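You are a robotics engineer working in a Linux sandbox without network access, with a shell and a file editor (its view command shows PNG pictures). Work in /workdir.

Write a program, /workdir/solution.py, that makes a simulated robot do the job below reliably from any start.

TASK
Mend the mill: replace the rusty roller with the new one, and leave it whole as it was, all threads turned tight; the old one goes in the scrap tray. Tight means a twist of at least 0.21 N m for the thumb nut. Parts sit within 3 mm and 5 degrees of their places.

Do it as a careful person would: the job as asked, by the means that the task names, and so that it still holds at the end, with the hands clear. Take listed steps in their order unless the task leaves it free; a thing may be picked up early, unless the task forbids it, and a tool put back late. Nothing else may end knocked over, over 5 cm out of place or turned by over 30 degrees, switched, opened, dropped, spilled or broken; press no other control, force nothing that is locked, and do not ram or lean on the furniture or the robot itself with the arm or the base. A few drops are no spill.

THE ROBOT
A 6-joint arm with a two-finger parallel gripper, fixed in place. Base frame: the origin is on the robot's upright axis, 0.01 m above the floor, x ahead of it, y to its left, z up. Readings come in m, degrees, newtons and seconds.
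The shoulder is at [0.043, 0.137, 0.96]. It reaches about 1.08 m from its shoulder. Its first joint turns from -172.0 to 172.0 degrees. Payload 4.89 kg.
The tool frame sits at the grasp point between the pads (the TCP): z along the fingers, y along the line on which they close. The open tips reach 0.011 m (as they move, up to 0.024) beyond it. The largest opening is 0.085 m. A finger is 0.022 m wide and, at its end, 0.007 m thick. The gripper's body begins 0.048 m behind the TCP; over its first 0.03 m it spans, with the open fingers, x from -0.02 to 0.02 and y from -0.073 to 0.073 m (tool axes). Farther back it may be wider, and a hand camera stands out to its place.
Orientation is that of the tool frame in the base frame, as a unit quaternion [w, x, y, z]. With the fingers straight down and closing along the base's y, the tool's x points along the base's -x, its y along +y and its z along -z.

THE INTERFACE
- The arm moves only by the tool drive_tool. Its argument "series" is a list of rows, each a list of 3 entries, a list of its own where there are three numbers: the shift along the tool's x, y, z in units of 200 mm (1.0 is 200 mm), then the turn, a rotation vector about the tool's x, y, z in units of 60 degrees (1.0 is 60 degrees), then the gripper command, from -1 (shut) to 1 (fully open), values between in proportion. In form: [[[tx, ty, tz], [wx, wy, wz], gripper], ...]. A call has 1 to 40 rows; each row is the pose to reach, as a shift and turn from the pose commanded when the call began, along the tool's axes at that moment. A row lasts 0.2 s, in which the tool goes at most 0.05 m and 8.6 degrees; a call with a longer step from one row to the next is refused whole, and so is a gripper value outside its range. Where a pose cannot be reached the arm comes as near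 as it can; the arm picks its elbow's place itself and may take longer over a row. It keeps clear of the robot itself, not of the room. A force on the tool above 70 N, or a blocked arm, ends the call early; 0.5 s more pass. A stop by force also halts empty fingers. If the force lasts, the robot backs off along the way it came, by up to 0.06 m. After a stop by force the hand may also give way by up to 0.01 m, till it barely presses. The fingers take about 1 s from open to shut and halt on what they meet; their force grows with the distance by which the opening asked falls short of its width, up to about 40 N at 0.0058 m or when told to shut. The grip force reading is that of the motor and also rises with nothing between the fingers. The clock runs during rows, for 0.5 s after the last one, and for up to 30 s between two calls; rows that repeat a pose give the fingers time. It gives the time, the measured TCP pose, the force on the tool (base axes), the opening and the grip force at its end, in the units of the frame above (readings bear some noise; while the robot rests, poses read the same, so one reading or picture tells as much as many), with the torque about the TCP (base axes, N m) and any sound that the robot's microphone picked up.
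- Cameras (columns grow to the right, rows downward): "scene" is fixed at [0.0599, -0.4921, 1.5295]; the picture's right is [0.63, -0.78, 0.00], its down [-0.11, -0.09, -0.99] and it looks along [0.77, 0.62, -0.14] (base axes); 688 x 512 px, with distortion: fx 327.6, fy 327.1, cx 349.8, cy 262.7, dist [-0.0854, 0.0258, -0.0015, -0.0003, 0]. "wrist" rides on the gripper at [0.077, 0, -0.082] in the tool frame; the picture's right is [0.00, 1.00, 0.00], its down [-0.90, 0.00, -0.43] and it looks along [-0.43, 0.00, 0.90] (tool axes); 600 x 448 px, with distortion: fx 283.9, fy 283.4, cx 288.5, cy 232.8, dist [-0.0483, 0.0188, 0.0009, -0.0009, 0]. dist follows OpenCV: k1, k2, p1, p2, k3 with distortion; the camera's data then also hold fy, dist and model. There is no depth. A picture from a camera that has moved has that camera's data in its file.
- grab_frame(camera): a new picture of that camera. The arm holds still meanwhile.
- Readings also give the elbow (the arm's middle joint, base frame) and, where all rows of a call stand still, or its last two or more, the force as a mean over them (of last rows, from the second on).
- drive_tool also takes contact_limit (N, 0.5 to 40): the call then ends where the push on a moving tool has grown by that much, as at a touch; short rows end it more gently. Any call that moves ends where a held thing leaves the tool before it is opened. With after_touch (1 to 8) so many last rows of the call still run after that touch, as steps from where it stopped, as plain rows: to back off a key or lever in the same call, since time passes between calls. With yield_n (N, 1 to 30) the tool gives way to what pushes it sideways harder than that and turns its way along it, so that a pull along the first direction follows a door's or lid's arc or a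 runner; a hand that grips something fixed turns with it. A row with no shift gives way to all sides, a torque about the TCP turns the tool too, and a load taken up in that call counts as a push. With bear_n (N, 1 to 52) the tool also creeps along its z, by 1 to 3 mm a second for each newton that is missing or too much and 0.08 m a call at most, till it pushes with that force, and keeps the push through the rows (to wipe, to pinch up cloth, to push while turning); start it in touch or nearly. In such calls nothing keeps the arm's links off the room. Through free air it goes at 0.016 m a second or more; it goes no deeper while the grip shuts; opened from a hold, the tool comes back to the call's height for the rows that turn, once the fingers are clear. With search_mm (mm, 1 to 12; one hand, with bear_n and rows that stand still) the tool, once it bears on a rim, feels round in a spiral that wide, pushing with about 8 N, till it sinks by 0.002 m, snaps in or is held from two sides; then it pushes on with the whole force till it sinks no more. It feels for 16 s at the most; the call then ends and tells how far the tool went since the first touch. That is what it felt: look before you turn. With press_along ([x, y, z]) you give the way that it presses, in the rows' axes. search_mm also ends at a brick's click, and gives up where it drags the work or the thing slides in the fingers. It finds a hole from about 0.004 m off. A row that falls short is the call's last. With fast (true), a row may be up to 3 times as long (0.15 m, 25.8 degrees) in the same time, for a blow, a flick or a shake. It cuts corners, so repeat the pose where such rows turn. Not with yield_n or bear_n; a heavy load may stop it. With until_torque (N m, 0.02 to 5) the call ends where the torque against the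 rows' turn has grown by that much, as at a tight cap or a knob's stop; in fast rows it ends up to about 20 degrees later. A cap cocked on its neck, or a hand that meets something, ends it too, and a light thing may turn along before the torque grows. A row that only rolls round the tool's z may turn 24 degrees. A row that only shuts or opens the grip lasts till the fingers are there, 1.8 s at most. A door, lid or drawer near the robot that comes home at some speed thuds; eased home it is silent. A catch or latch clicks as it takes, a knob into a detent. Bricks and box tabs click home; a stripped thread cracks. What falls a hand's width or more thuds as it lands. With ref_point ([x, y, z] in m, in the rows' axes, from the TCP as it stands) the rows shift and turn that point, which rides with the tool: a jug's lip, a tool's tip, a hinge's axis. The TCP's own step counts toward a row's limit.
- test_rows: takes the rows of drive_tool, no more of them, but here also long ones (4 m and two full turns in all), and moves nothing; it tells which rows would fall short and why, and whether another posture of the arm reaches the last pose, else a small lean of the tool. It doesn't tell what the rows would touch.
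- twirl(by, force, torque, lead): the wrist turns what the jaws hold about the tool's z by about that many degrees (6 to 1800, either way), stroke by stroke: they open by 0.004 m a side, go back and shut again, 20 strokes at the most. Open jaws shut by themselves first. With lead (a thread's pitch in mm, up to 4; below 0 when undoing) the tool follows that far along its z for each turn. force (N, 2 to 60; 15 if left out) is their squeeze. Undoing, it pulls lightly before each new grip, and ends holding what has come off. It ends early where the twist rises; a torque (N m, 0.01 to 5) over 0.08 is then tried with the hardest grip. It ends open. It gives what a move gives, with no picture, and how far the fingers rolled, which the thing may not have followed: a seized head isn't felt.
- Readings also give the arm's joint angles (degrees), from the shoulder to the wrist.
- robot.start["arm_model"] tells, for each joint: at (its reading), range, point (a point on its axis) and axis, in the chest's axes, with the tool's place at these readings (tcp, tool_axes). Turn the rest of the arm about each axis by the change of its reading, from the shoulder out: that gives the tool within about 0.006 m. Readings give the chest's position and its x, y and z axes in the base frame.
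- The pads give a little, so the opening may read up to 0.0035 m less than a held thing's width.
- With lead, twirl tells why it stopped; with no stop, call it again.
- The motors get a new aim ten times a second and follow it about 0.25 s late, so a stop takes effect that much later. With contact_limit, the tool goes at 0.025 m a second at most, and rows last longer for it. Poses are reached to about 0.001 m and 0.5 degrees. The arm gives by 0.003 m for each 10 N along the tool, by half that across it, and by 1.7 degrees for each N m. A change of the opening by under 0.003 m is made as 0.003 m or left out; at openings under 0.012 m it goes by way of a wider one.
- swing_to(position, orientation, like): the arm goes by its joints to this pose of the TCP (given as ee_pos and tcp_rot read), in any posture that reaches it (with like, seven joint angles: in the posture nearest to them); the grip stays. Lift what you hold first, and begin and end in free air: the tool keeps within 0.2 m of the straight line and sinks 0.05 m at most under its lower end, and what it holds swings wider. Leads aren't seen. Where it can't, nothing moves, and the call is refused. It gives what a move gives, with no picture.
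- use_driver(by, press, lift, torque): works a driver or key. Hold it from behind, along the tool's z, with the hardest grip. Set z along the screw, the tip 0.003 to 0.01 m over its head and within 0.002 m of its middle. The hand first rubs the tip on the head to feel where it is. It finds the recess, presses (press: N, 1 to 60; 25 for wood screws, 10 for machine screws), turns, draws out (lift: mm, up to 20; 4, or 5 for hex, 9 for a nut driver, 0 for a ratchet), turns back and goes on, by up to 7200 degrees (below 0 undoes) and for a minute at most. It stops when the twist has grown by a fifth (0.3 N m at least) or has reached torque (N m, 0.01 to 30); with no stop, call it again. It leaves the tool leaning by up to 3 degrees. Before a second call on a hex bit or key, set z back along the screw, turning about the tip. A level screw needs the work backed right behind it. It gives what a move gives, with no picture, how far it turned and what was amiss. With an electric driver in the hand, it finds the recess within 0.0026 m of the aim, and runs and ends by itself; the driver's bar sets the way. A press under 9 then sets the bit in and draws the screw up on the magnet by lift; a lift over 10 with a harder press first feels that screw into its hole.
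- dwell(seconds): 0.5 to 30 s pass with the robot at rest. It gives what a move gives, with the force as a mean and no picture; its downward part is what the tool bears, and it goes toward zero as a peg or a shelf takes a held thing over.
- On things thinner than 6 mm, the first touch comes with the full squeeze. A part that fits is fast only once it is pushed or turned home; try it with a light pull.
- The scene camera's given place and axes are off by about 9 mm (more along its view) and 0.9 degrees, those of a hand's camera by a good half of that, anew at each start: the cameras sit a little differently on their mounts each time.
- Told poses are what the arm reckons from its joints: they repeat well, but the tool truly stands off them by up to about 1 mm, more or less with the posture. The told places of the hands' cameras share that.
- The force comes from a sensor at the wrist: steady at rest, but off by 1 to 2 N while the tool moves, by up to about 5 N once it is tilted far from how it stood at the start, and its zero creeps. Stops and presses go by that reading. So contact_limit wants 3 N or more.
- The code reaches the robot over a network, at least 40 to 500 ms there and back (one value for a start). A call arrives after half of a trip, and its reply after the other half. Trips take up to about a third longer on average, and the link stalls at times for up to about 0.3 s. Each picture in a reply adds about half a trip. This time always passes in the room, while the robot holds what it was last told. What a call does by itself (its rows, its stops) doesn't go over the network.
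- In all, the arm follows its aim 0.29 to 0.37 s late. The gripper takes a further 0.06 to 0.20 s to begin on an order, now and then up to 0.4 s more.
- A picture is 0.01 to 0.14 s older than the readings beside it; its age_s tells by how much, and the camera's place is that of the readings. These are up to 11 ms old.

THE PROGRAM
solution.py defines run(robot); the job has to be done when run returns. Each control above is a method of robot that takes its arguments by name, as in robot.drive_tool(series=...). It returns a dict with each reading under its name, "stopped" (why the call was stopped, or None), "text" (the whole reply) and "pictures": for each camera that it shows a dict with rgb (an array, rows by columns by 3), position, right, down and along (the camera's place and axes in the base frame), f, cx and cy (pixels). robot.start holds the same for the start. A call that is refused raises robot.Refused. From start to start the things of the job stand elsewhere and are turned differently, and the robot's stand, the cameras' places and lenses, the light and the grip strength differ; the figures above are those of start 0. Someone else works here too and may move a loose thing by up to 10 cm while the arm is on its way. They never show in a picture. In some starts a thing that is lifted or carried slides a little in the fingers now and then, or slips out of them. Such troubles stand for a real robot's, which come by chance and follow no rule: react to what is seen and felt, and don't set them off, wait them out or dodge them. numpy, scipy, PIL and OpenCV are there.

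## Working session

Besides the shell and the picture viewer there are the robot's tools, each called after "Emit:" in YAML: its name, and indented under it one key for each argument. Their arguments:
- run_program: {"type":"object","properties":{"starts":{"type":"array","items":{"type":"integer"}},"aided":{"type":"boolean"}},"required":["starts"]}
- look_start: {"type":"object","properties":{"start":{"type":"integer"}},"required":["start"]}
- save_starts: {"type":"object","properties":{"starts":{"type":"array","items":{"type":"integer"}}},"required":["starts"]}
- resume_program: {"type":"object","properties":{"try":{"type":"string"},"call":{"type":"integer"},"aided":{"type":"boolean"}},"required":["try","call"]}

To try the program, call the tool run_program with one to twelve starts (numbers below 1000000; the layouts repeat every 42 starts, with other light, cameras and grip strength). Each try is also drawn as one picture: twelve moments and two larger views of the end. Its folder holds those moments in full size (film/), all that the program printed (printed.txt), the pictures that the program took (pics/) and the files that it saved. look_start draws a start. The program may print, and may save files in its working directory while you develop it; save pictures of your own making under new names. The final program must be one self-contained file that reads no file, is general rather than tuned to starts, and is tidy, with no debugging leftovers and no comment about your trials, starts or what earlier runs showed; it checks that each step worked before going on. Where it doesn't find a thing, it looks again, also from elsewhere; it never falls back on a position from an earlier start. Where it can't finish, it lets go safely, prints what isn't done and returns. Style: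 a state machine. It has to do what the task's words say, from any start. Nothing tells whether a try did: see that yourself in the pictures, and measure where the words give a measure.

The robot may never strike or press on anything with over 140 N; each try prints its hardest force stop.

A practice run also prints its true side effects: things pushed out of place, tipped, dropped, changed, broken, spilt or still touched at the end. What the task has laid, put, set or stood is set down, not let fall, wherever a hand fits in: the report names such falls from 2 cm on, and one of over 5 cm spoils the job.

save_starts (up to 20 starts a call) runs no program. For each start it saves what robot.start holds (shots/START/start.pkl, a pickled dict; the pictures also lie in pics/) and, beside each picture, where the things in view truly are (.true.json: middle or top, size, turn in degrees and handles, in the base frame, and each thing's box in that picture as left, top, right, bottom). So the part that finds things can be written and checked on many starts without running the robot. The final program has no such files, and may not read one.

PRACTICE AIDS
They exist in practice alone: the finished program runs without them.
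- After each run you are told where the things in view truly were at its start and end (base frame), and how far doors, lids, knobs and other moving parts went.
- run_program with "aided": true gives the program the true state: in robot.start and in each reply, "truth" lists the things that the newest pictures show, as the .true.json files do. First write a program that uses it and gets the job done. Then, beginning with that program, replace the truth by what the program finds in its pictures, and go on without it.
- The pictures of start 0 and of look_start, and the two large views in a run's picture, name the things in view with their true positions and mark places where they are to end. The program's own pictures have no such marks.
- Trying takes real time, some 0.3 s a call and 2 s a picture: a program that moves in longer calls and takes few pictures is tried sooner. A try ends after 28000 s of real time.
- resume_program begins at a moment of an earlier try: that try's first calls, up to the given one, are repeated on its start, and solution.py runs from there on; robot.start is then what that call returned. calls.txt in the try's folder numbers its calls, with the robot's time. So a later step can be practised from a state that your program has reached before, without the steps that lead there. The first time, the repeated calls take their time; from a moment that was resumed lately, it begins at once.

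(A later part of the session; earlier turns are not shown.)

```bash
cd /workdir && cat src/g_job.py; cat dev/trace.py dev/inject.py dev/slips.py
```

```text
# ---------------------------------------------------------------- the job

TORQUE = 0.3
SURVEY = [(0, 10, 150, 90, 0), (70, -40, 150, 165, 15), (-200, -30, 160, 90, 0), (-70, -40, 150, 15, 15),
          (150, -30, 160, 90, 0), (330, 20, 160, 125, 0), (60, -120, 150, 80, 25)]      # x, y, z, heading, pitch
LYING = 85.5                        # a roller's tilt when it lies on its gear and its body
ENTRY = {CRANK: 22, BRIDGE: 44, NUT: 9}     # how far a part is lifted till it comes free
THREAD = 7.5                        # how far over its seat a nut's thread begins


class Job(Worker):
    """The steps of the repair.  Each checks its own result and may be run again after a trouble."""

    def find_mill(self):
        arm = self.arm
        outward = bearing(arm.pose.p)
        home = rot(Z * outward) @ vec(np.clip(norm(arm.pose.p[:2]), 640, 700), 0, np.clip(arm.pose.p[2], 1130, 1180))
        arm.go(arm.aim.at_height(max(home[2], arm.aim.p[2])).shifted((home - arm.aim.p) * (0.3, 0.3, 0)))
        arm.go(Pose(home, arm.aim.R))
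        doubtful = []
        for turn in (0, -50, 50, -100, 100):
            arm.go(Pose(home, down(outward + turn, 15)))
            merit, guess = spot_mill([self.see()])
            if merit < 0.85:
                doubtful.append((merit, guess))
            elif self.survey(guess):
                return
        if not any(self.survey(guess) for merit, guess in sorted(doubtful, key=lambda d: -d[0]) if merit > 0.4):
            raise Trouble('the mill is not to be seen')

    def survey(self, guess):
        """Views what may be the mill from all sides; true if it is, and the bench is then laid out."""
        arm, views = self.arm, []
        for side in (-9, 9):
            place = rot(Z * (bearing(guess.p) + side)) @ vec(np.clip(norm(guess.p[:2]) - 130, 500, 720), 0, 1110)
            arm.go(self.within_reach(Pose(place, down(bearing(guess.p) - 2 * side, 8))))
            views.append(self.see())
        merit, mill = spot_mill(views)
        mill = max((mill, mill.spun(180)), key=lambda pose: pose.R[:, 1] @ pose.p)
        if merit < 0.5 or calibrate(views, mill, self.mount, 30)[2] < 0.5:
            return False
        for x, y, z, heading, pitch in SURVEY:
            arm.go(self.within_reach(mill @ Pose([x, y, z], down(heading, pitch))))
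            views.append(self.see())
        mill, mount, agreement = calibrate(views, mill, self.mount, 30)
        if agreement < 0.55:
            arm.go(self.within_reach(arm.aim.at_height(1130)))
            return False
        self.mount, self.bench, self.views = mount, Bench(mill), views
        self.gains = self.bench.colour_gains(views)
        for view in views:
            view.sort_colours(self.gains)
        self.bench.chart(views, 160)
        return True

    def gauge_mill(self):
        """Feels the bridge's height, and fits mill and camera again with close views."""
        arm, mill = self.arm, self.bench.mill
        touch = mill @ Pose([-58, 12, 6 + tip_reach(0)], down(0))
        self.travel(touch.raised(45))
        views = self.views + [self.see()]
        arm.jaws(0)
        arm.go(touch.raised(20), 8, within=0.5)
        hanging = arm.weigh()
        touched = arm.feel(touch.raised(-8), limit=3.5, step=1.2)
        arm.ease(hanging + 2)
        error = arm.pose.p[2] - touch.p[2]
        arm.go(touch.raised(45), 8)
        arm.jaws(85)
        if not touched or abs(error) > 6:
            raise Trouble('the bridge is not felt where it is seen')
        self.travel(self.within_reach(mill @ Pose([88, 0, 75], down(180))))
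        views.append(self.see())
        mill, self.mount, _ = calibrate(views, mill.raised(error), self.mount, 0.01)
        self.bench, self.views = Bench(mill), views
        self.bench.chart(views, 160)

    def find_things(self):
        bench, views = self.bench, self.views
        elsewhere = [bench.mill([x, y, TABLE]) for x, y in ((350, 0), (100, 130), (100, -130), (-200, -80), (-200, 130))]
        for name in ('tray', 'stand', 'new roller'):
            pose, merit = bench.find(name, views)
            for place in elsewhere:
                if merit > FOUND:
                    break
                views = views + [self.inspect(place, views, 320)]
                pose, merit = bench.find(name, views)
            if merit > 0.7 * FOUND:
                bench.poses[name] = pose
            elif name != 'stand':
                raise Trouble('the %s is not to be seen' % name)
        bench.chart(views, 45)

    # -- crank, nuts and bridge

    def set_upright(self, name):
        """A part that lies so that it can't be gripped from above is stood on the free table."""
        for _ in range(4):
            if self.choose(name, self.bench.poses[name], plain_grips) or self.bench.mounted(name):
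                break
            self.reach_for(name, slanted_grips)
            self.take(name)
            self.lift(25)
            self.park()
            self.search(name)

    def pick(self, name):
        """Takes up a part, off the mill or from where it lies."""
        self.set_upright(name)
        self.reach_for(name, plain_grips)
        mounted = self.bench.mounted(name)
        if mounted and name in STUDS:
            if 'come off' not in self.arm.twirl(-1):
                self.arm.jaws(self.grip.opening)
                raise Trouble('the %s does not come off' % name)
            self.bench.poses[name] = self.arm.pose @ self.grip.pose.inv()
        self.take(name)
        self.lift(ENTRY[SHAPES[name]] + 7 if mounted else 20)

    def take_off(self, name):
        """Gets a part off the mill and upright onto the table."""
        bench, pose = self.bench, self.bench.poses[name]
        if bench.height_of(name) < 40 and not any(self.choose(name, pose, grips) for grips in (plain_grips, slanted_grips)):
            return      # it has fallen where the fingers can't get in yet
        self.set_upright(name)
        if bench.height_of(name) > 6:
            self.pick(name)
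            self.park()

    def gather(self):
        """With the mill open, fetches out whatever has fallen into it."""
        for name in ('bridge', 'crank', *STUDS):
            self.take_off(name)

    def put_aside(self):
        name = self.held
        if 'roller' in name:
            self.stand_down(lambda hold: [spot.spun(a) for spot in self.standing_places(name) for a in range(0, 360, 20)])
        else:
            self.park()

    def fit_nut(self, name):
        arm, bench = self.arm, self.bench
        self.pick(name)
        start = bench.seat(name).raised(THREAD)
        ahead = bearing(start.p) - bearing(-self.tool_for(start).R[:, 0])
        start = self.carry(lambda hold: [start.spun(ahead + side) for side in (0, 45, -45, 90, -90)], 12)
        arm.ease(self.insert(start, ENTRY[NUT], slack=4) + 2)
        bench.poses[name], self.held = start, None
        arm.jaws(self.grip.opening)
        arm.go(start @ self.grip.pose, 4, within=0.5)
        tight = 'rose to the torque' in arm.twirl(1, torque=TORQUE)
        arm.jaws(self.grip.opening)
        arm.go(arm.pose.raised(45), 8)
        if not (self.sits(name) and tight):
            raise Trouble('the %s does not go tight on the bridge' % name)

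    def put_on(self, name, **search):
        self.pick(name)
        seat, entry = self.bench.seat(name), ENTRY[SHAPES[name]]
        seat = self.carry(lambda hold: [Pose(seat.p).spun(seat.yaw)], entry + 5)
        self.let_go(self.insert(seat, entry, **search))
        if not self.sits(name):
            raise Trouble('the %s does not sit in its place' % name)

    def sits(self, name, views=None):
        """Looks whether a part is in its place on the mill."""
        bench, shape, roller = self.bench, SHAPES[name], 'roller' in name
        seat, mark = bench.seat(name), Z * 100 if roller else shape.middle
        views = views or self.two_views(name, seat(mark), nearest=160)
        pose = fit(views, shape, seat, [3, 3, 3, 3, 3, 5], bench.things(name))[0]
        error = seat.inv() @ pose
        off = error(mark) - mark
        turned = abs(error.yaw) > (4.5 if shape in (CRANK, BRIDGE, DRIVE_ROLLER) else 180)
        if (bench.merit(name, views, pose) > 0.75 * FOUND and not turned and error.tilt < 4.5
                and norm(off[:2]) < 2.5 and abs(off[2]) < (5 if roller else 2.5)):
            bench.poses[name] = seat
            bench.seated.add(name)
            return True
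        bench.seated.discard(name)
        return False

    def raised_bushes(self):
        mill = self.bench.mill
        views = self.two_views('bridge', mill(Z * 16), nearest=160)
        return [at for at in AXLES if self.bench.bush_rise(views, at) > 1.2]

    def seat_bushes(self):
        """A bush that a knock has pushed up in the bridge is pressed home with the finger tips."""
        arm, mill, opening = self.arm, self.bench.mill, 13
        for at in self.raised_bushes():
            tools = [mill @ Pose([*at, 16 + tip_reach(opening)], down(heading)) for heading in (105, 15, -75, -165)]
            tool = max(tools, key=lambda pose: self.room(pose.raised(35), opening))
            self.travel(tool.raised(35))
            arm.jaws(opening)
            arm.go(tool.raised(28), 8, within=0.4)
            hanging = arm.weigh()
            arm.feel(tool.raised(-3), limit=4)
            if arm.pose.p[2] - tool.p[2] < 15:
                arm.press(25)
                arm.ease(hanging + 3)
            rise = arm.pose.p[2] - tool.p[2]
            arm.go(tool.raised(45), 8)
            if rise > 2:
                raise Trouble('a bush does not go home')

    # -- the rollers

    def aside(self, name):
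        """The level direction in which a roller comes clear of the other two."""
        x = self.bench.mill.inv()(self.bench.seat(name).p)[0]
        return self.bench.mill.R @ (Y if name == 'drive roller' else unit([x, -44, 0]))

    def standing_places(self, name):
        """Upright poses for a roller: in the stand if that is free, else on the table."""
        bench = self.bench
        spots = [Pose(bench.poses['stand'](Z * 7))] if 'stand' in bench.poses else []
        spots = [spot for spot in spots if bench.clearance([(SHAPES[name], spot)], (name, 'stand')) > 8]
        return spots + self.table_places(name)[:1]

    def stand_down(self, places):
        """Stands the held roller on its lower pin."""
        pose = self.carry(places, 18)
        if pose.p[2] > self.bench.floor + 4:
            self.let_go(self.insert(pose, 13, pace=2.8, slack=5))
        else:
            self.set_down(pose)

    def tray_places(self, hold):
        """Poses of the rusty roller lying on the tray's floor, with the hand above it."""
        tray, places = self.bench.poses['tray'], []
        for slant, along in ((0, 0), (0, 18), (0, -18), (15, 0), (-15, 0), (15, 18), (-15, 18), (15, -18), (-15, -18)):
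            for way in (90, -90):
                turn = rot(Z * (tray.yaw + way + slant)) @ rot(Y * LYING) @ rot(-Z * bearing(hold.inv().axis))
                places.append(resting(RUSTY_ROLLER, turn, tray([0, along, 4])))
        return places

    def mill_places(self, name):
        """A roller's poses in its socket with the teeth in mesh, as a function of the hold."""
        seat = self.bench.seat(name)
        return lambda hold: [seat.spun(angle) for angle in np.arange(0, 360, 90 if name == 'drive roller' else TOOTH)]

    def spots_for(self, name, grips, places):
        """The standing places from which the roller can be taken on with one of the grips, at all turns."""
        spots = [spot for spot in self.standing_places(name) if self.choose(name, spot, grips, places)]
        return [spot.spun(angle) for spot in spots for angle in range(0, 360, 20)]

    def pick_roller(self, name, places=None):
        """Takes a standing roller by its journal; from its socket it is led out round the drive roller's gear."""
        arm = self.arm
        self.reach_for(name, journal_grips, places)
        mounted = self.bench.mounted(name)
        self.take(name)
        self.lift(19 if mounted else 25)
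        if mounted:
            arm.go(arm.aim.shifted(6 * self.aside(name) + 2 * Z), 3)
            arm.go(arm.aim.raised(14), 5)
            arm.go(arm.aim.shifted(20 * self.aside(name)), 5)

    def clear_tray(self):
        """A new roller that lies in or against the tray is stood up elsewhere."""
        poses = self.bench.poses
        if 'new roller' in self.bench.loose() and gap(NEW_ROLLER, poses['new roller'], TRAY, poses['tray']) < 8:
            self.stand_up('new roller')

    def draw_rusty_roller(self):
        """Stands the rusty roller where it can be taken by its body."""
        name, pose = 'rusty roller', self.bench.poses['rusty roller']
        if pose.tilt < 20 and (self.bench.height_of(name) > 11 or not self.choose(name, pose, body_grips, self.tray_places)):
            self.pick_roller(name)
            self.stand_down(lambda hold: self.spots_for(name, body_grips, self.tray_places))

    def scrap_rusty_roller(self):
        name = 'rusty roller'
        if self.scrapped():
            return
        self.clear_tray()
        self.draw_rusty_roller()
        self.reach_for(name, body_grips, self.tray_places)
        self.take(name)
        self.lift(25)
        self.set_down(self.carry(self.tray_places, 30))
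        if not self.scrapped():
            raise Trouble('the rusty roller does not lie in the tray')

    def scrapped(self):
        corners = self.locate('tray').inv()(self.locate('rusty roller')(RUSTY_ROLLER.corners))
        return bool((abs(corners) < TRAY.high + 40 * Z).all())

    def stand_up(self, name):
        """Takes a roller by its body and stands it where its journal is free for the fingers."""
        spots = self.spots_for(name, journal_grips, self.mill_places(name))
        self.reach_for(name, body_grips, lambda hold: spots)
        self.take(name)
        self.lift(25)
        self.stand_down(lambda hold: self.spots_for(name, journal_grips, self.mill_places(name)))

    def fit_roller(self, name):
        arm, places, aside = self.arm, self.mill_places(name), self.aside(name)
        pose = self.locate(name)
        if pose.tilt > 20 or not self.choose(name, pose, journal_grips, places):
            self.stand_up(name)
        self.pick_roller(name, places)
        seat = self.best_place(name, self.hold, self.grip.opening, places(self.hold))[1]
        self.carry(lambda hold: [seat.shifted(26 * aside + 20 * Z)], 13)
        arm.go(self.tool_for(seat.shifted(5 * aside).raised(33)), 5)
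        arm.go(self.tool_for(seat.shifted(5 * aside).raised(19)), 5)
        self.let_go(self.insert(seat, 16, pace=1.5, twist=5, slack=4))
        if not self.sits(name):
            raise Trouble('the %s does not stand in its socket' % name)

    def check_rollers(self, *names):
        """Puts back any of these rollers that has been knocked out of its place."""
        views = self.two_views(None, self.bench.mill(-25 * Z))
        for name in [name for name in names if not self.sits(name, views)]:
            if not self.sits(name):
                self.fit_roller(name)

    def fit_new_roller(self):
        self.check_rollers('drive roller', 'sound roller')
        if not (self.bench.mounted('new roller') and self.sits('new roller')):
            self.fit_roller('new roller')

    def fit_bridge(self):
        if self.bench.height_of('bridge') < 40:
            self.check_rollers('drive roller', 'sound roller', 'new roller')
        self.put_on('bridge', pace=1.0)

    # -- ending

    def recover(self, trouble):
        """Leaves the hand empty and in free air, with every part accounted for."""
        if self.bench is None:
            self.arm.aim = self.arm.pose
            self.arm.feel(self.within_reach(self.arm.pose.at_height(1130)), limit=20, step=5)
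        elif isinstance(trouble, Slipped):
            self.find_fallen()
        else:
            self.get_clear()
            if self.held:
                self.check_hold()
                self.put_aside()

    def put_down_here(self):
        """The last resort for a held part: straight down till it touches."""
        if self.held:
            self.arm.feel(self.arm.pose.raised(self.bench.floor - self.lowest(self.arm.pose) - 10))
            self.release()

    def withdraw(self):
        self.travel(self.within_reach(self.bench.mill @ Pose([0, -100, 220], down(90))))


# Each state: what is done in it, and the state that follows.
STATES = {
    'find the mill': (Job.find_mill, 'gauge the mill'),
    'gauge the mill': (Job.gauge_mill, 'find the loose things'),
    'find the loose things': (Job.find_things, 'take off the crank'),
    'take off the crank': (lambda job: job.take_off('crank'), 'undo the left nut'),
    'undo the left nut': (lambda job: job.take_off('left nut'), 'undo the right nut'),
    'undo the right nut': (lambda job: job.take_off('right nut'), 'take off the bridge'),
    'take off the bridge': (lambda job: job.take_off('bridge'), 'clear the tray'),
    'clear the tray': (Job.clear_tray, 'draw the rusty roller'),
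    'draw the rusty roller': (Job.draw_rusty_roller, 'scrap the rusty roller'),
    'scrap the rusty roller': (Job.scrap_rusty_roller, 'gather the parts'),
    'gather the parts': (Job.gather, 'fit the new roller'),
    'fit the new roller': (Job.fit_new_roller, 'put on the bridge'),
    'put on the bridge': (Job.fit_bridge, 'tighten the left nut'),
    'tighten the left nut': (lambda job: job.fit_nut('left nut'), 'tighten the right nut'),
    'tighten the right nut': (lambda job: job.fit_nut('right nut'), 'seat the bushes'),
    'seat the bushes': (Job.seat_bushes, 'put on the crank'),
    'put on the crank': (lambda job: job.put_on('crank', twist=4), 'check the tray'),
    'check the tray': (Job.scrap_rusty_roller, 'withdraw'),
    'withdraw': (Job.withdraw, None),
}
TRIES = 4


def give_up(job, state, trouble):
    """Lets go safely and tells what is left."""
    steps = (lambda: job.recover(trouble), job.put_down_here, job.withdraw)
    for step in steps if job.bench else steps[:1]:
        try:
            step()
        except (Trouble, job.arm.robot.Refused) as further:
            print('While letting go:', further)
    left = []
    while state:
        left.append(state)
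        state = STATES[state][1]
    print('Not done:', '; '.join(left))


def run(robot):
    job, state, troubles = Job(robot), 'find the mill', []
    while state and len(troubles) < TRIES:
        step, following = STATES[state]
        try:
            if troubles:
                job.recover(troubles[-1])
            step(job)
            state, troubles = following, []
        except (Trouble, robot.Refused) as trouble:
            print('Trouble in "%s": %s' % (state, trouble))
            troubles.append(trouble)
    if state:
        give_up(job, state, troubles[-1])


# ======== development tracing (not part of the final program)
import pickle, time, functools, traceback
np.set_printoptions(suppress=True, linewidth=200, precision=1)
T = dict(job=None, calls=0, pics=0, clock=0, depth=0); LOGF = open('log.txt', 'w')
def L(*a):
    print('%4d %4.0fs p%-3d' % (T['calls'], T['clock'], T['pics']), ' ' * T['depth'], *a, file=LOGF, flush=True)
def ms(p):
    b = T['job'] and T['job'].bench; q = b.mill.inv() @ p if b else p
    return '%s y%.1f t%.1f' % (q.p, q.yaw, min(q.tilt, 180 - q.tilt) if q.tilt > 110 else q.tilt)
def fmt(v):
    if isinstance(v, Pose): return ms(v)
    if isinstance(v, Grip): return 'grip(h%.0f l%.0f o%d)' % (bearing(-v.pose.R[:, 0]), -np.degrees(np.arcsin(v.pose.R[2, 0])), v.opening)
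    if isinstance(v, (float, np.floating)): return '%.2f' % v
    if isinstance(v, tuple): return '(' + ' '.join(fmt(x) for x in v) + ')'
    if isinstance(v, list): return '[%d]' % len(v)
    if isinstance(v, (str, int, bool, np.bool_, type(None))) or (isinstance(v, np.ndarray) and v.size < 9): return str(v)
    return '.'
def trace(cls, name, head=False, extra=None):
    f = getattr(cls, name) if cls else globals()[name]
    @functools.wraps(f)
    def g(*a, **k):
        t = time.process_time(); args = ' '.join(fmt(x) for x in a[1:])
        if head: L('>', name, args); T['depth'] += 1
        try: r = f(*a, **k)
        except Exception as e:
            L('!', name, repr(e)); raise
        finally:
            if head: T['depth'] -= 1
        t = time.process_time() - t
        if not head or r is not None: L(name, '' if head else args, '->', fmt(r), extra(a[0]) if extra else '', '(%.0fs cpu)' % t if t > 2 else '')
        return r
    setattr(cls, name, g) if cls else globals().__setitem__(name, g)
def armstate(a): return '@%s F%s w%.1f %s' % (ms(a.pose), a.force, a.width, ' '.join(l[:70] for l in a.text.split('\n') if l.startswith(('stopped', 'sound', 'out of'))))
for n in ('insert', 'recover'):
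    if hasattr(Job, n): trace(Worker if hasattr(Worker, n) else Job, n, True)
for n in ('unmoved', 'all_as_known', 'choose'): trace(Worker, n)
for n in ('sits', 'spots_for', 'scrapped'):
    if hasattr(Job, n): trace(Job, n)
_tw = Arm.twirl
def tw_(self, *a, **k):
    n = T['calls']; r = _tw(self, *a, **k); L('twirl', a, T['calls'] - n, armstate(self)); return r
Arm.twirl = tw_
_feel = Arm.feel
def feel_(self, goal, *a, **k):
    r = _feel(self, goal, *a, **k)
    if r: L('touch', ms(self.pose), 'short %.1f' % norm(self.pose.p - goal.p), 'F', self.force)
    return r
Arm.feel = feel_
def staged(name, f):
    def g(job):
        L('==', name)
        try: return f(job)
        except Exception as e: L('!!', repr(e)); raise
    return g
for n in STATES: STATES[n] = (staged(n, STATES[n][0]),) + STATES[n][1:]
trace(Bench, 'find'); trace(None, 'calibrate'); trace(None, 'spot_mill')
_merit = Bench.merit
def merit_(self, name, views, pose):
    r = _merit(self, name, views, pose); who = traceback.extract_stack(limit=3)
    if not any(w.name in ('find', 'sight_hold') for w in who): L('merit', name, len(views), ms(pose), '%.2f' % r)
    return r
Bench.merit = merit_
_sight = Worker.sight_hold
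def sight_(self, hold, play):
    r = _sight(self, hold, play); pt = hold.inv()(Z * 12)
    L('sight', self.held, play, 'shift', r[0](pt) - hold(pt), 'turn', rotvec(r[0].R @ hold.R.T), 'merit %.2f w%.1f' % (r[1], self.arm.width)); return r
Worker.sight_hold = sight_
_see = Worker.see
def see_(self):
    v = _see(self); T['pics'] += 1; pk = lambda p: p and (p.p, p.R); b = self.bench
    pickle.dump(dict(pic=v.picture, tool=pk(self.arm.pose), width=self.arm.width, held=self.held, hold=pk(self.hold), mount=self.mount, gains=self.gains,
                     mill=b and pk(b.mill), poses=b and {n: pk(p) for n, p in b.poses.items()}, seated=b and b.seated, top=b and np.packbits(b.top), clutter=b and np.uint8(b.clutter / 2)), open('v%03d.pkl' % T['pics'], 'wb'))
    return v
Worker.see = see_
_init = Job.__init__
def init_(self, robot): T['job'] = self; self.bench = None; _init(self, robot)
Job.__init__ = init_
class Spy:
    def __init__(s, r): s.r = r; s.start = r.start; s.Refused = r.Refused
    def __getattr__(s, n):
        def f(**k):
            rep = getattr(s.r, n)(**k); T['calls'] += 1; T['clock'] = rep.get('clock', T['clock'])
            odd = [l[:90] for l in rep['text'].split('\n') if l.startswith(('sound', 'heard', 'out of', 'the tool went')) or (l.startswith('stopped') and n == 'drive_tool' and 'contact_limit' not in k)]
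            if odd: L('**', odd)
            return rep
        return f
_run = run
def run(robot):
    try: _run(Spy(robot))
    except Exception: L(traceback.format_exc()); print('EXC', traceback.format_exc()[-200:])
    L('end cpu %.0f' % time.process_time())
_route = Worker.travel
def route_(self, goal):
    if self.held:
        r = self.route_to(goal)
        if r and norm((r[0].p - r[-1].p)[:2]) > 5: L('route', self.held, ' '.join(str(self.bench.mill.inv()((p @ self.hold).p).round().astype(int)) for p in r))
    _route(self, goal)
Worker.travel = route_

# ---- injected drops (practice only)
import random
D = dict(left=None)
_drive = Arm.drive
def drive_(self, poses, **o):
    if D['left'] is not None and self.held_width and norm(poses[-1].p - self.aim.p) > 3 and 'bear_n' not in o:
        if D['left'] < min(len(poses), 36):
            k = D['left']; D['left'] = None
            steps = [self.aim.inv() @ p for p in (poses + poses[-1:] * 4)[:k + 4]]
            g = min(1, (self.held_width + 14) / 42.5 - 1)
            rows = [[(s.p / 200).tolist(), (rotvec(s.R) / 60).tolist(), g if i >= k + 1 else -1] for i, s in enumerate(steps)]
            j = T['job']; L('DROP', j.held, ms(poses[k] @ j.hold))
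            self.read(self.robot.drive_tool(series=rows)); self.aim = self.pose; self.opening = self.width
            self.robot.dwell(seconds=3)
            raise Slipped('dropped')
        D['left'] -= min(len(poses), 36)
    return _drive(self, poses, **o)
Arm.drive = drive_
TN = {'crank': 'mill crank', 'left nut': 'thumb nut', 'right nut': 'thumb nut', 'bridge': 'bridge plate', 'rusty roller': 'rusty roller', 'new roller': 'roller'}
def true_place(job, name):
    b = job.bench; out = []
    for cam in ('wrist', 'scene'):
        for t in job.arm.robot.grab_frame(camera=cam).get('truth', []):
            if t['name'] == TN[name]:
                c = np.array(t['centre']) * 1000
                if all(norm(p(SHAPES[n].middle) - c) > 8 for n, p in b.poses.items() if n != name and SHAPES[n] is SHAPES[name]): out.append((c, t))
        if out: return out[0]
    return None, None

P_DROP, MAX_DROPS = 0.3, 3
_take = Worker.take
def take_(self, name):
    D['left'] = None; _take(self, name)
    if 'seed' not in D: D['seed'] = 1; random.seed(str(self.arm.robot.start['pictures']['wrist']['f']) + str(self.arm.robot.start['ee_pos']))
    if D.get('n', 0) < MAX_DROPS and D.get('last') != name and random.random() < P_DROP: D['left'] = random.randrange(0, 34)
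Worker.take = take_
_ff = Worker.find_fallen
def ff_(self):
    name = self.held; D['n'] = D.get('n', 0) + 1; D['last'] = name
    c, t = true_place(self, name)
    L('TRUE', name, 'unseen' if c is None else (self.bench.mill.inv()(c), t['tilt']))
    _ff(self)
Worker.find_fallen = ff_
_jaws = Arm.jaws
def jaws_(self, o): D['left'] = None; _jaws(self, o)
Arm.jaws = jaws_
```

```bash
cd /workdir && W=150 ./lg '026_start147' 'DROP|TRUE|route|==|!|\*\*' | tail -60; W=150 ./lg '026_start12' 'DROP|TRUE|route|!|\*\*|find' | tail -30
```

```text
# 026_start147
0 p0 == find the mill
22 p10 == gauge the mill
36 p12 == find the loose things
36 p12 == take off the crank
46 p13 route crank [0 17 46] [0 17 46] [-213 37 47] [-213 37 19]
46 p13 DROP crank [-184.3 34.2 46.5] y-74.9 t14.2
47 p13 ** ['heard: thud']
48 p13 !! Slipped('dropped')
49 p13 TRUE crank (array([-242.8, 6.7, -123.]), 89)
62 p17 == take off the crank
87 p22 route crank [-278 49 -97] [-278 49 -52] [-203 41 -79] [-203 41 -79]
115 p28 == undo the left nut
131 p29 route left nut [-88 0 42] [-88 0 42] [-180 -70 42] [-180 -70 23]
146 p31 == undo the right nut
165 p32 route right nut [89 0 43] [89 0 43] [172 41 43] [175 51 23]
168 p33 route right nut [175 51 23] [175 51 23] [175 51 23] [180 70 -102]
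180 p34 == take off the bridge
193 p35 DROP bridge [0.2 0.1 31.8] y0.2 t0.3
195 p35 !! Slipped('dropped')
196 p35 TRUE bridge (array([-0.4, -0.1, -0.]), 0)
203 p37 == take off the bridge
227 p41 route bridge [0 0 51] [0 0 51] [-34 -43 51] [-338 -86 51] [-380 -50 51] [-380 -50 22]
243 p43 == clear the tray
243 p43 == draw the rusty roller
265 p44 route rusty roller [50 -37 -85] [50 -37 -82] [69 -76 -82] [209 -71 -82] [225 -31 -82] [225 -31 -82]
285 p46 == scrap the rusty roller
325 p55 route rusty roller [224 -30 -104] [224 -30 -80] [126 -123 -32] [126 -123 -63]
354 p61 == gather the parts
354 p61 == fit the new roller
387 p69 route new roller [-72 -102 -110] [-72 -102 -15] [50 -38 -15] [50 -38 -75]
388 p69 DROP new roller [-28. -78.6 -15.3] y68.4 t0.3
389 p69 ** ['heard: thud']
390 p69 !! Slipped('dropped')
391 p69 TRUE new roller (array([-22. , -147.2, -110.]), 85)
404 p73 == fit the new roller
440 p82 route new roller [-22 -81 -92] [-22 -81 -37] [225 -31 -82] [225 -31 -82]
482 p88 route new roller [224 -32 -103] [224 -32 -75] [208 -72 -75] [69 -77 -75] [50 -38 -75] [50 -38 -75]
512 p91 == put on the bridge
537 p98 route bridge [-380 -50 -109] [-380 -50 61] [0 0 61] [0 0 61]
562 p101 == tighten the left nut
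586 p106 route left nut [-180 -70 -108] [-180 -70 44] [-88 0 44] [-88 0 44]
618 p109 == tighten the right nut
640 p114 route right nut [180 69 -108] [172 40 45] [88 0 44] [88 0 44]
671 p117 == seat the bushes
677 p119 == put on the crank
696 p124 route crank [-204 43 -112] [-204 43 57] [0 17 56] [0 17 56]
699 p124 ** ['stopped in row 1: the held thing left the tool; the commanded pose is now the measured one']
699 p124 !! Slipped('it slipped out of the fingers')
700 p124 TRUE crank (array([27.9, -21.7, 35.]), 103)
701 p124 ** ['heard: thud, thud, thud, thud']
753 p142 ! recover Trouble('the crank is not to be seen')
753 p142 == put on the crank
804 p160 !! Trouble('the crank is not to be seen')
804 p160 == put on the crank
853 p178 !! Trouble('the crank is not to be seen')
# 026_start12
0 p0 == find the mill
36 p12 == find the loose things
36 p12 find tray [11] -> ([340.2 30.8 -135.3] y-164.8 t0.0 1.09) (10s cpu)
36 p12 find stand [11] -> ([225.7 -30.2 -135.3] y90.0 t0.0 0.75) (2s cpu)
36 p12 find new roller [11] -> ([161.3 -50.3 -135.3] y49.4 t0.0 0.96) 
47 p13 route crank [0 17 46] [0 17 46] [47 143 47] [47 143 19]
79 p16 route left nut [-87 0 42] [-87 0 42] [-180 70 42] [-180 70 23]
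106 p19 route right nut [88 0 42] [88 0 42] [180 70 42] [180 70 23]
131 p22 route bridge [0 0 51] [0 0 63] [-280 70 63] [-280 70 22]
161 p25 route rusty roller [50 -38 -85] [50 -38 -82] [71 -117 -82] [212 -111 -82] [226 -30 -82] [226 -30 -82]
223 p36 route rusty roller [226 -30 -104] [226 -30 -80] [327 80 -32] [327 80 -63]
282 p50 route new roller [162 -50 -110] [162 -50 -75] [50 -38 -75] [50 -38 -75]
338 p60 route bridge [-280 71 -110] [-280 71 61] [0 0 61] [0 0 61]
376 p67 find left nut [4] [17] -> ([-180.3 69.9 -128.3] y39.1 t0.0 0.72) (5s cpu)
382 p69 find left nut [6] [1] -> ([-180.4 69.7 -128.3] y39.2 t0.0 0.57) (2s cpu)
388 p71 find left nut [8] () -> ([-180.4 69.7 -128.3] y39.2 t0.0 0.57) 
394 p73 find left nut [10] [1] -> ([-180.3 69.7 -128.3] y43.0 t0.0 0.74) (2s cpu)
406 p76 route left nut [-180 70 -108] [-180 70 45] [-88 0 44] [-88 0 44]
406 p76 DROP left nut [-180.3 69.7 -80.5] y43.0 t0.1
408 p76 !! Slipped('dropped')
409 p76 TRUE left nut (array([-117.3, 91.3, -129.3]), 180)
422 p80 find left nut [2] [17] -> ([-117.1 91.8 -128.3] y-139.7 t0.0 0.66) (3s cpu)
428 p82 find left nut [4] [1] -> ([-117.6 91.9 -128.3] y-137.8 t0.0 0.73) 
432 p84 !! Trouble('the hand has no room at the left nut')
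438 p86 !! Trouble('the hand has no room at the left nut')
444 p88 !! Trouble('the hand has no room at the left nut')
```

```bash
cd /workdir; grep -h "left the tool" runs/*/log.txt | wc -l; grep -l "left the tool" runs/*/log.txt
```

```text
4
runs/023_start147/log.txt
runs/023_start148/log.txt
runs/025_start12/log.txt
runs/026_start147/log.txt
```

```bash
cd /workdir && for s in 11 16 17; do W=150 ./lg "026_start$s" 'DROP|TRUE|route (bridge|crank)|!!|\*\*' | head -24; done; W=150 ./lg '025_start12' 'left the|TRUE|DROP' | tail -5;  W=150 ./lg '023_start147' '.' | grep -B6 -A3 'left the'; W=150 ./lg '023_start148' '.' | grep -B6 -A3 'left the'
```

```text
# 026_start11
45 p13 route crank [0 17 46] [0 17 46] [-212 17 47] [-212 17 19]
129 p22 route bridge [-1 0 51] [-1 0 51] [0 -150 51] [0 -150 22]
129 p22 DROP bridge [-0.4 -54.6 50.6] y-0.1 t0.2
130 p22 ** ['heard: thud']
131 p22 !! Slipped('dropped')
132 p22 TRUE bridge (array([-15.5, -167.8, -117.6]), 179)
403 p91 !! Trouble('the bridge is not to be seen')
497 p123 !! Trouble('the bridge is not to be seen')
593 p155 !! Trouble('the bridge is not to be seen')
687 p187 !! Trouble('the bridge is not to be seen')
# 026_start16
53 p15 route crank [0 17 46] [0 17 46] [-156 92 47] [-156 92 19]
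146 p24 route bridge [0 0 51] [0 0 51] [-16 -47 51] [-240 -119 51] [-280 -90 51] [-280 -90 22]
147 p24 DROP bridge [-71.8 -65.1 51.] y-0.1 t0.3
148 p24 ** ['heard: thud']
149 p24 !! Slipped('dropped')
150 p24 TRUE bridge (array([-57.7, -155. , -118.8]), 179)
182 p29 !! Slipped('it slipped out of the fingers')
183 p29 TRUE rusty roller (array([34.4, -16.6, -37.8]), 5)
431 p86 route bridge [-58 -155 -100] [-58 -155 61] [0 0 61] [0 0 61]
432 p86 DROP bridge [-57.1 -151.4 61.3] y145.8 t6.4
433 p86 ** ['heard: thud']
434 p86 !! Slipped('dropped')
435 p86 TRUE bridge (array([-54.3, -145.7, -118.8]), 180)
482 p101 route bridge [-53 -146 -104] [-53 -146 61] [0 0 61] [0 0 61]
586 p106 !! Trouble('the bridge does not go onto its seat')
588 p107 route bridge [0 0 78] [0 0 78] [-280 -90 78] [-280 -90 -54]
# 026_start17
53 p13 route crank [0 17 46] [0 17 46] [47 143 47] [47 143 19]
53 p13 DROP crank [31.4 100.8 46.7] y-134.5 t11.2
54 p13 ** ['heard: thud, thud']
55 p13 !! Slipped('dropped')
56 p13 TRUE crank (array([-70.9, 195.8, -122.4]), 89)
151 p24 route bridge [0 0 51] [0 0 63] [60 130 63] [60 130 22]
184 p27 DROP rusty roller [34.3 -17.5 -105.1] y0.4 t0.2
186 p27 !! Slipped('dropped')
187 p27 TRUE rusty roller (array([33.5, -17.1, -52.4]), 0)
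407 p72 route bridge [61 130 -109] [61 130 61] [0 0 61] [0 0 61]
562 p99 !! Trouble('the hand has no room at the crank')
568 p101 !! Trouble('the hand has no room at the crank')
574 p103 !! Trouble('the hand has no room at the crank')
579 p105 !! Trouble('the hand has no room at the crank')
104 p19 TRUE right nut [120.3 319.1 -129.4] yaw -68 tilt 180 views 20
124 p24 DROP bridge [-240. 10. 35.2] y90.0 t0.0
129 p24 TRUE bridge [-239.9 10.9 -130.4] yaw 90 tilt 0 views 25
158 p29 DROP rusty roller [49.6 -37.4 -49.6] y-0.1 t0.1
163 p29 TRUE rusty roller [50.4 -37.9 -38.4] yaw 1 tilt 0 views 30
36 p12 find tray [11] -> ([176.3 -122. -135.3] y90.9 t0.0 1.06) (9s cpu)
36 p12 find stand [11] -> ([225.2 -30.6 -135.3] y89.8 t0.0 1.12) 
36 p12 find new roller [11] -> ([-74.1 -103.3 -135.3] y40.3 t0.0 1.18) 
36 p12 == take off the crank
36 p12 choose crank [0. 17. 16.9] y-75.0 t2.6 . None -> grip(h180 l-0 o45) 
44 p13 sight crank False shift [-0.5 0.1 -0.] turn [-0.2 0.1 -0.2] merit 0.75 w24.0
46 p13 ** ['heard: thud, thud, thud', 'stopped in row 5: the held thing left the tool; the commanded pose is now the measured one']
46 p13 !! Slipped('it slipped out of the fingers')
46 p13 > recover .
47 p13 ** ['heard: thud, thud']
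446 p65 choose new roller [34.1 -16.4 -118.] y119.7 t0.0 . . -> grip(h-0 l-0 o30) 
453 p67 merit new roller 2 [33.8 -16.8 -118.1] y119.9 t0.0 1.13
453 p67 choose new roller [33.8 -16.8 -118.1] y119.9 t0.0 . . -> grip(h-0 l-0 o30) 
457 p68 merit new roller 1 [34.1 -16.3 -118.4] y119.8 t0.0 0.74
457 p68 unmoved new roller . -> True 
466 p69 sight new roller False shift [-0.5 -0. 0.3] turn [0. -0.2 0.2] merit 0.86 w12.0
471 p69 ** ['stopped in row 4: the held thing left the tool; the commanded pose is now the measured one']
471 p69 !! Slipped('it slipped out of the fingers')
471 p69 > recover .
478 p71 merit new roller 2 [48.4 -38.1 -135.3] y120.9 t0.0 0.06
```

```bash
cd /workdir && W=110 ./lg '025_*' '(DROP|TRUE) crank' | grep -v '^#' | cut -d' ' -f3- | paste - - ; W=110 ./lg '026_start19' '(DROP|TRUE) crank'; W=150 ./lg '025_start12' '.' | grep -B4 -A5 'left the'; cat dev/lib.py; cat dev/ed.py
```

```text
DROP crank [-4.6 16.4 70.8] y-74.8 t2.9	TRUE crank [100.4 -100.6 -122.5] yaw 174 tilt 89 views 14
DROP crank [-108.5 26.1 71.1] y-75.0 t8.8	TRUE crank [-289.5 116.7 -105.3] yaw 128 tilt 16 views 15
TRUE crank [-130.2 -479.6 -863.4] yaw 26 tilt 89 views 14	DROP crank [-31. 19.6 70.8] y-75.0 t4.6
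TRUE crank [101.2 -195.1 -123.] yaw 67 tilt 90 views 14	DROP crank [-232.5 36.9 67.8] y-75.1 t16.0
TRUE crank [-427.1 -6.3 -122.] yaw 189 tilt 89 views 17	DROP crank [-135.5 55.2 46.2] y-105.8 t11.9
TRUE crank [-197.5 60. -122.] yaw -147 tilt 89 views 14	DROP crank [-97.9 54.8 46.8] y-97.2 t9.2
TRUE crank [-216.1 22.6 -122.2] yaw 36 tilt 89 views 14	DROP crank [-127.3 24.5 70.8] y-56.3 t8.1
TRUE crank [-142.9 -120.2 -122.4] yaw -3 tilt 89 views 16	DROP crank [-175.7 112. 19.] y-120.0 t16.0
TRUE crank [-114.9 104.8 -122.7] yaw -112 tilt 89 views 14	DROP crank [-138.7 39.7 71.5] y-103.5 t11.2
TRUE crank [-191.9 -84.1 -121.9] yaw -19 tilt 89 views 15	
# 026_start19
54 p13 DROP crank [-70.9 23.7 45.8] y-75.0 t6.7
57 p13 TRUE crank (array([10.8, -168.2, -122.]), 89)
36 p12 find stand [11] -> ([225.1 -30.2 -135.3] y90.0 t0.0 0.77) 
36 p12 find new roller [11] -> ([160.9 -49.9 -135.3] y49.9 t0.0 0.95) 
36 p12 choose crank [0. 17. 16.9] y-75.0 t2.6 . None -> grip(h180 l-0 o45) 
44 p13 sight crank False shift [0.2 0.2 -0.7] turn [0. -0.1 0.1] merit 0.57 w24.2
46 p13 ** ['heard: thud, thud', 'stopped in row 7: the held thing left the tool; the commanded pose is now the measured one']
49 p13 TRUE crank [-130.2 -479.6 -863.4] yaw 26 tilt 89 views 14
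49 p13 choose left nut [-88. 0. 13.] y0.0 t0.0 . None -> grip(h97 l-0 o45) 
61 p13 twirl (-1,) 3 @[-87.9 0.3 44.] y56.1 t0.4 F[0.6 -0.2 -0.4] w29.3 stopped: it has come off its thread and is still held
63 p14 sight left nut False shift [-0.2 0.1 0.4] turn [0. 0.1 0.] merit 0.43 w29.3
65 p14 DROP left nut [-220. 10. 25.6] y139.6 t0.0
import pickle, glob, json, sys, time
exec(''.join(open(f).read() for f in sorted(glob.glob('/workdir/src/[a-z]_*.py'))))
np.set_printoptions(suppress=True, linewidth=200, precision=2)
def load_views(path):
    return [View(p, [(hand_shape(w), Pose(tp, tR))], np.zeros(7)) for p, tp, tR, w in pickle.load(open(path, 'rb'))]
MILL1 = Pose([80.7,723.0,877.5], rot(Z*2.62)); MOUNT1 = np.array([0.2,-4.2,-6.9,0.23,0.03,0.59,0])
def load_shot(path, width=85):
    p = pickle.load(open(path, 'rb'))
    v = View(p, [(hand_shape(p.get('width', width)), Pose(np.array(p['tool'][0])*1000, p['tool'][1]))], MOUNT1); v.truth = p.get('truth'); return v
def overlay(v, things, scale=2, hand=False, crop=None):
    im = cv2.resize(v.picture['rgb'][:, :, ::-1].copy(), None, fx=scale, fy=scale, interpolation=cv2.INTER_CUBIC)
    for k, (s, p) in enumerate(things):
        e = v.edges_of(s, p); e = e[v.shows(p(e[:, :3]), [t for j, t in enumerate(things) if j != k])]
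        for x, y in (v.project(p(e[:, :3])) + 0.5) * scale - 0.5: cv2.circle(im, (int(round(x*8)), int(round(y*8))), 6, (0, 255, 0), -1, cv2.LINE_AA, 3)
    if hand:
        for x, y in (v.project(v.riders[0][1](v.riders[0][0].edges[:, :3])) + 0.5) * scale - 0.5: cv2.circle(im, (int(round(x*8)), int(round(y*8))), 6, (255, 0, 255), -1, cv2.LINE_AA, 3)
    if crop is not None:
        c = v.project(np.array(crop[0])[None])[0] * scale; r = int(crop[1] * scale)
        im = cv2.getRectSubPix(im, (2*r, 2*r), (float(c[0]), float(c[1])))
    return im
def sheet(ims, cols, out='/tmp/o.png'):
    h = max(i.shape[0] for i in ims); w = max(i.shape[1] for i in ims); rows = -(-len(ims) // cols)
    M = np.zeros((rows*h, cols*w, 3), np.uint8)
    for k, i in enumerate(ims): M[k//cols*h:k//cols*h+i.shape[0], k%cols*w:k%cols*w+i.shape[1]] = i if i.ndim == 3 else i[..., None]
    cv2.imwrite(out, M)
def truth_of(start):
    out = []
    for f in glob.glob('/workdir/shots/%d/pics/*.true.json' % start):
        j = json.load(open(f)); out += j if isinstance(j, list) else j.get('things', j)
    return out
import os
def survey(start, run='017'):
    vs = load_views('/workdir/runs/%s_start%d/views.pkl' % (run, start))[-9:]
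    c = '/workdir/runs/%s_start%d/cal.pkl' % (run, start)
    if not os.path.exists(c):
        m, mill = spot_mill(vs[:2]); mill = max((mill, mill.spun(180)), key=lambda q: q.R[:, 1] @ q.p)
        mill, mount, ok = calibrate(vs, mill, np.zeros(7), 30); pickle.dump((mill.p, mill.R, mount), open(c, 'wb'))
    p, R, mount = pickle.load(open(c, 'rb'))
    for v in vs: v.remount(mount)
    return vs, Pose(p, R)
STARTS = (10,24,26,40,41,4,8,35,27)
def load(run, k):
    d = pickle.load(open(glob.glob('/workdir/runs/%s/v%03d.pkl' % (run, k))[0], 'rb')); tool = Pose(*d['tool'])
    v = View(d['pic'], [(hand_shape(d['width']), tool)], d['mount'], d['gains']); v.tool = tool; v.d = d
    v.held = d['held']; v.hold = d['hold'] and Pose(*d['hold'])
    if d['mill']:
        b = v.bench = Bench(Pose(*d['mill'])); b.poses = {n: Pose(*p) for n, p in d['poses'].items()}; b.seated = d['seated']
        b.top = np.unpackbits(d['top'])[:b.top.size].reshape(b.top.shape) > 0; b.clutter = np.float32(d['clutter']) * 2
    return v
class FakeRobot:
    def __init__(s, start): s.start = pickle.load(open('/workdir/shots/%d/start.pkl' % start, 'rb'))
def job_at(run, k):
    v = load(run, k); j = Job(FakeRobot(1)); j.bench = v.bench; j.arm.pose = j.arm.aim = v.tool; j.arm.width = v.d['width']; j.held, j.hold, j.mount, j.gains = v.held, v.hold, v.d['mount'], v.d['gains']; return j, v
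def sub(f, a, b):
    f = '/workdir/src/' + f if '/' not in f else f
    s = open(f).read(); assert s.count(a) == 1, (f, s.count(a), a); open(f, 'w').write(s.replace(a, b))
def between(f, a, b, new):
    f = '/workdir/src/' + f if '/' not in f else f
    s = open(f).read(); i = s.index(a); j = s.index(b, i + 1) if b else len(s); open(f, 'w').write(s[:i] + new + s[j:])
```

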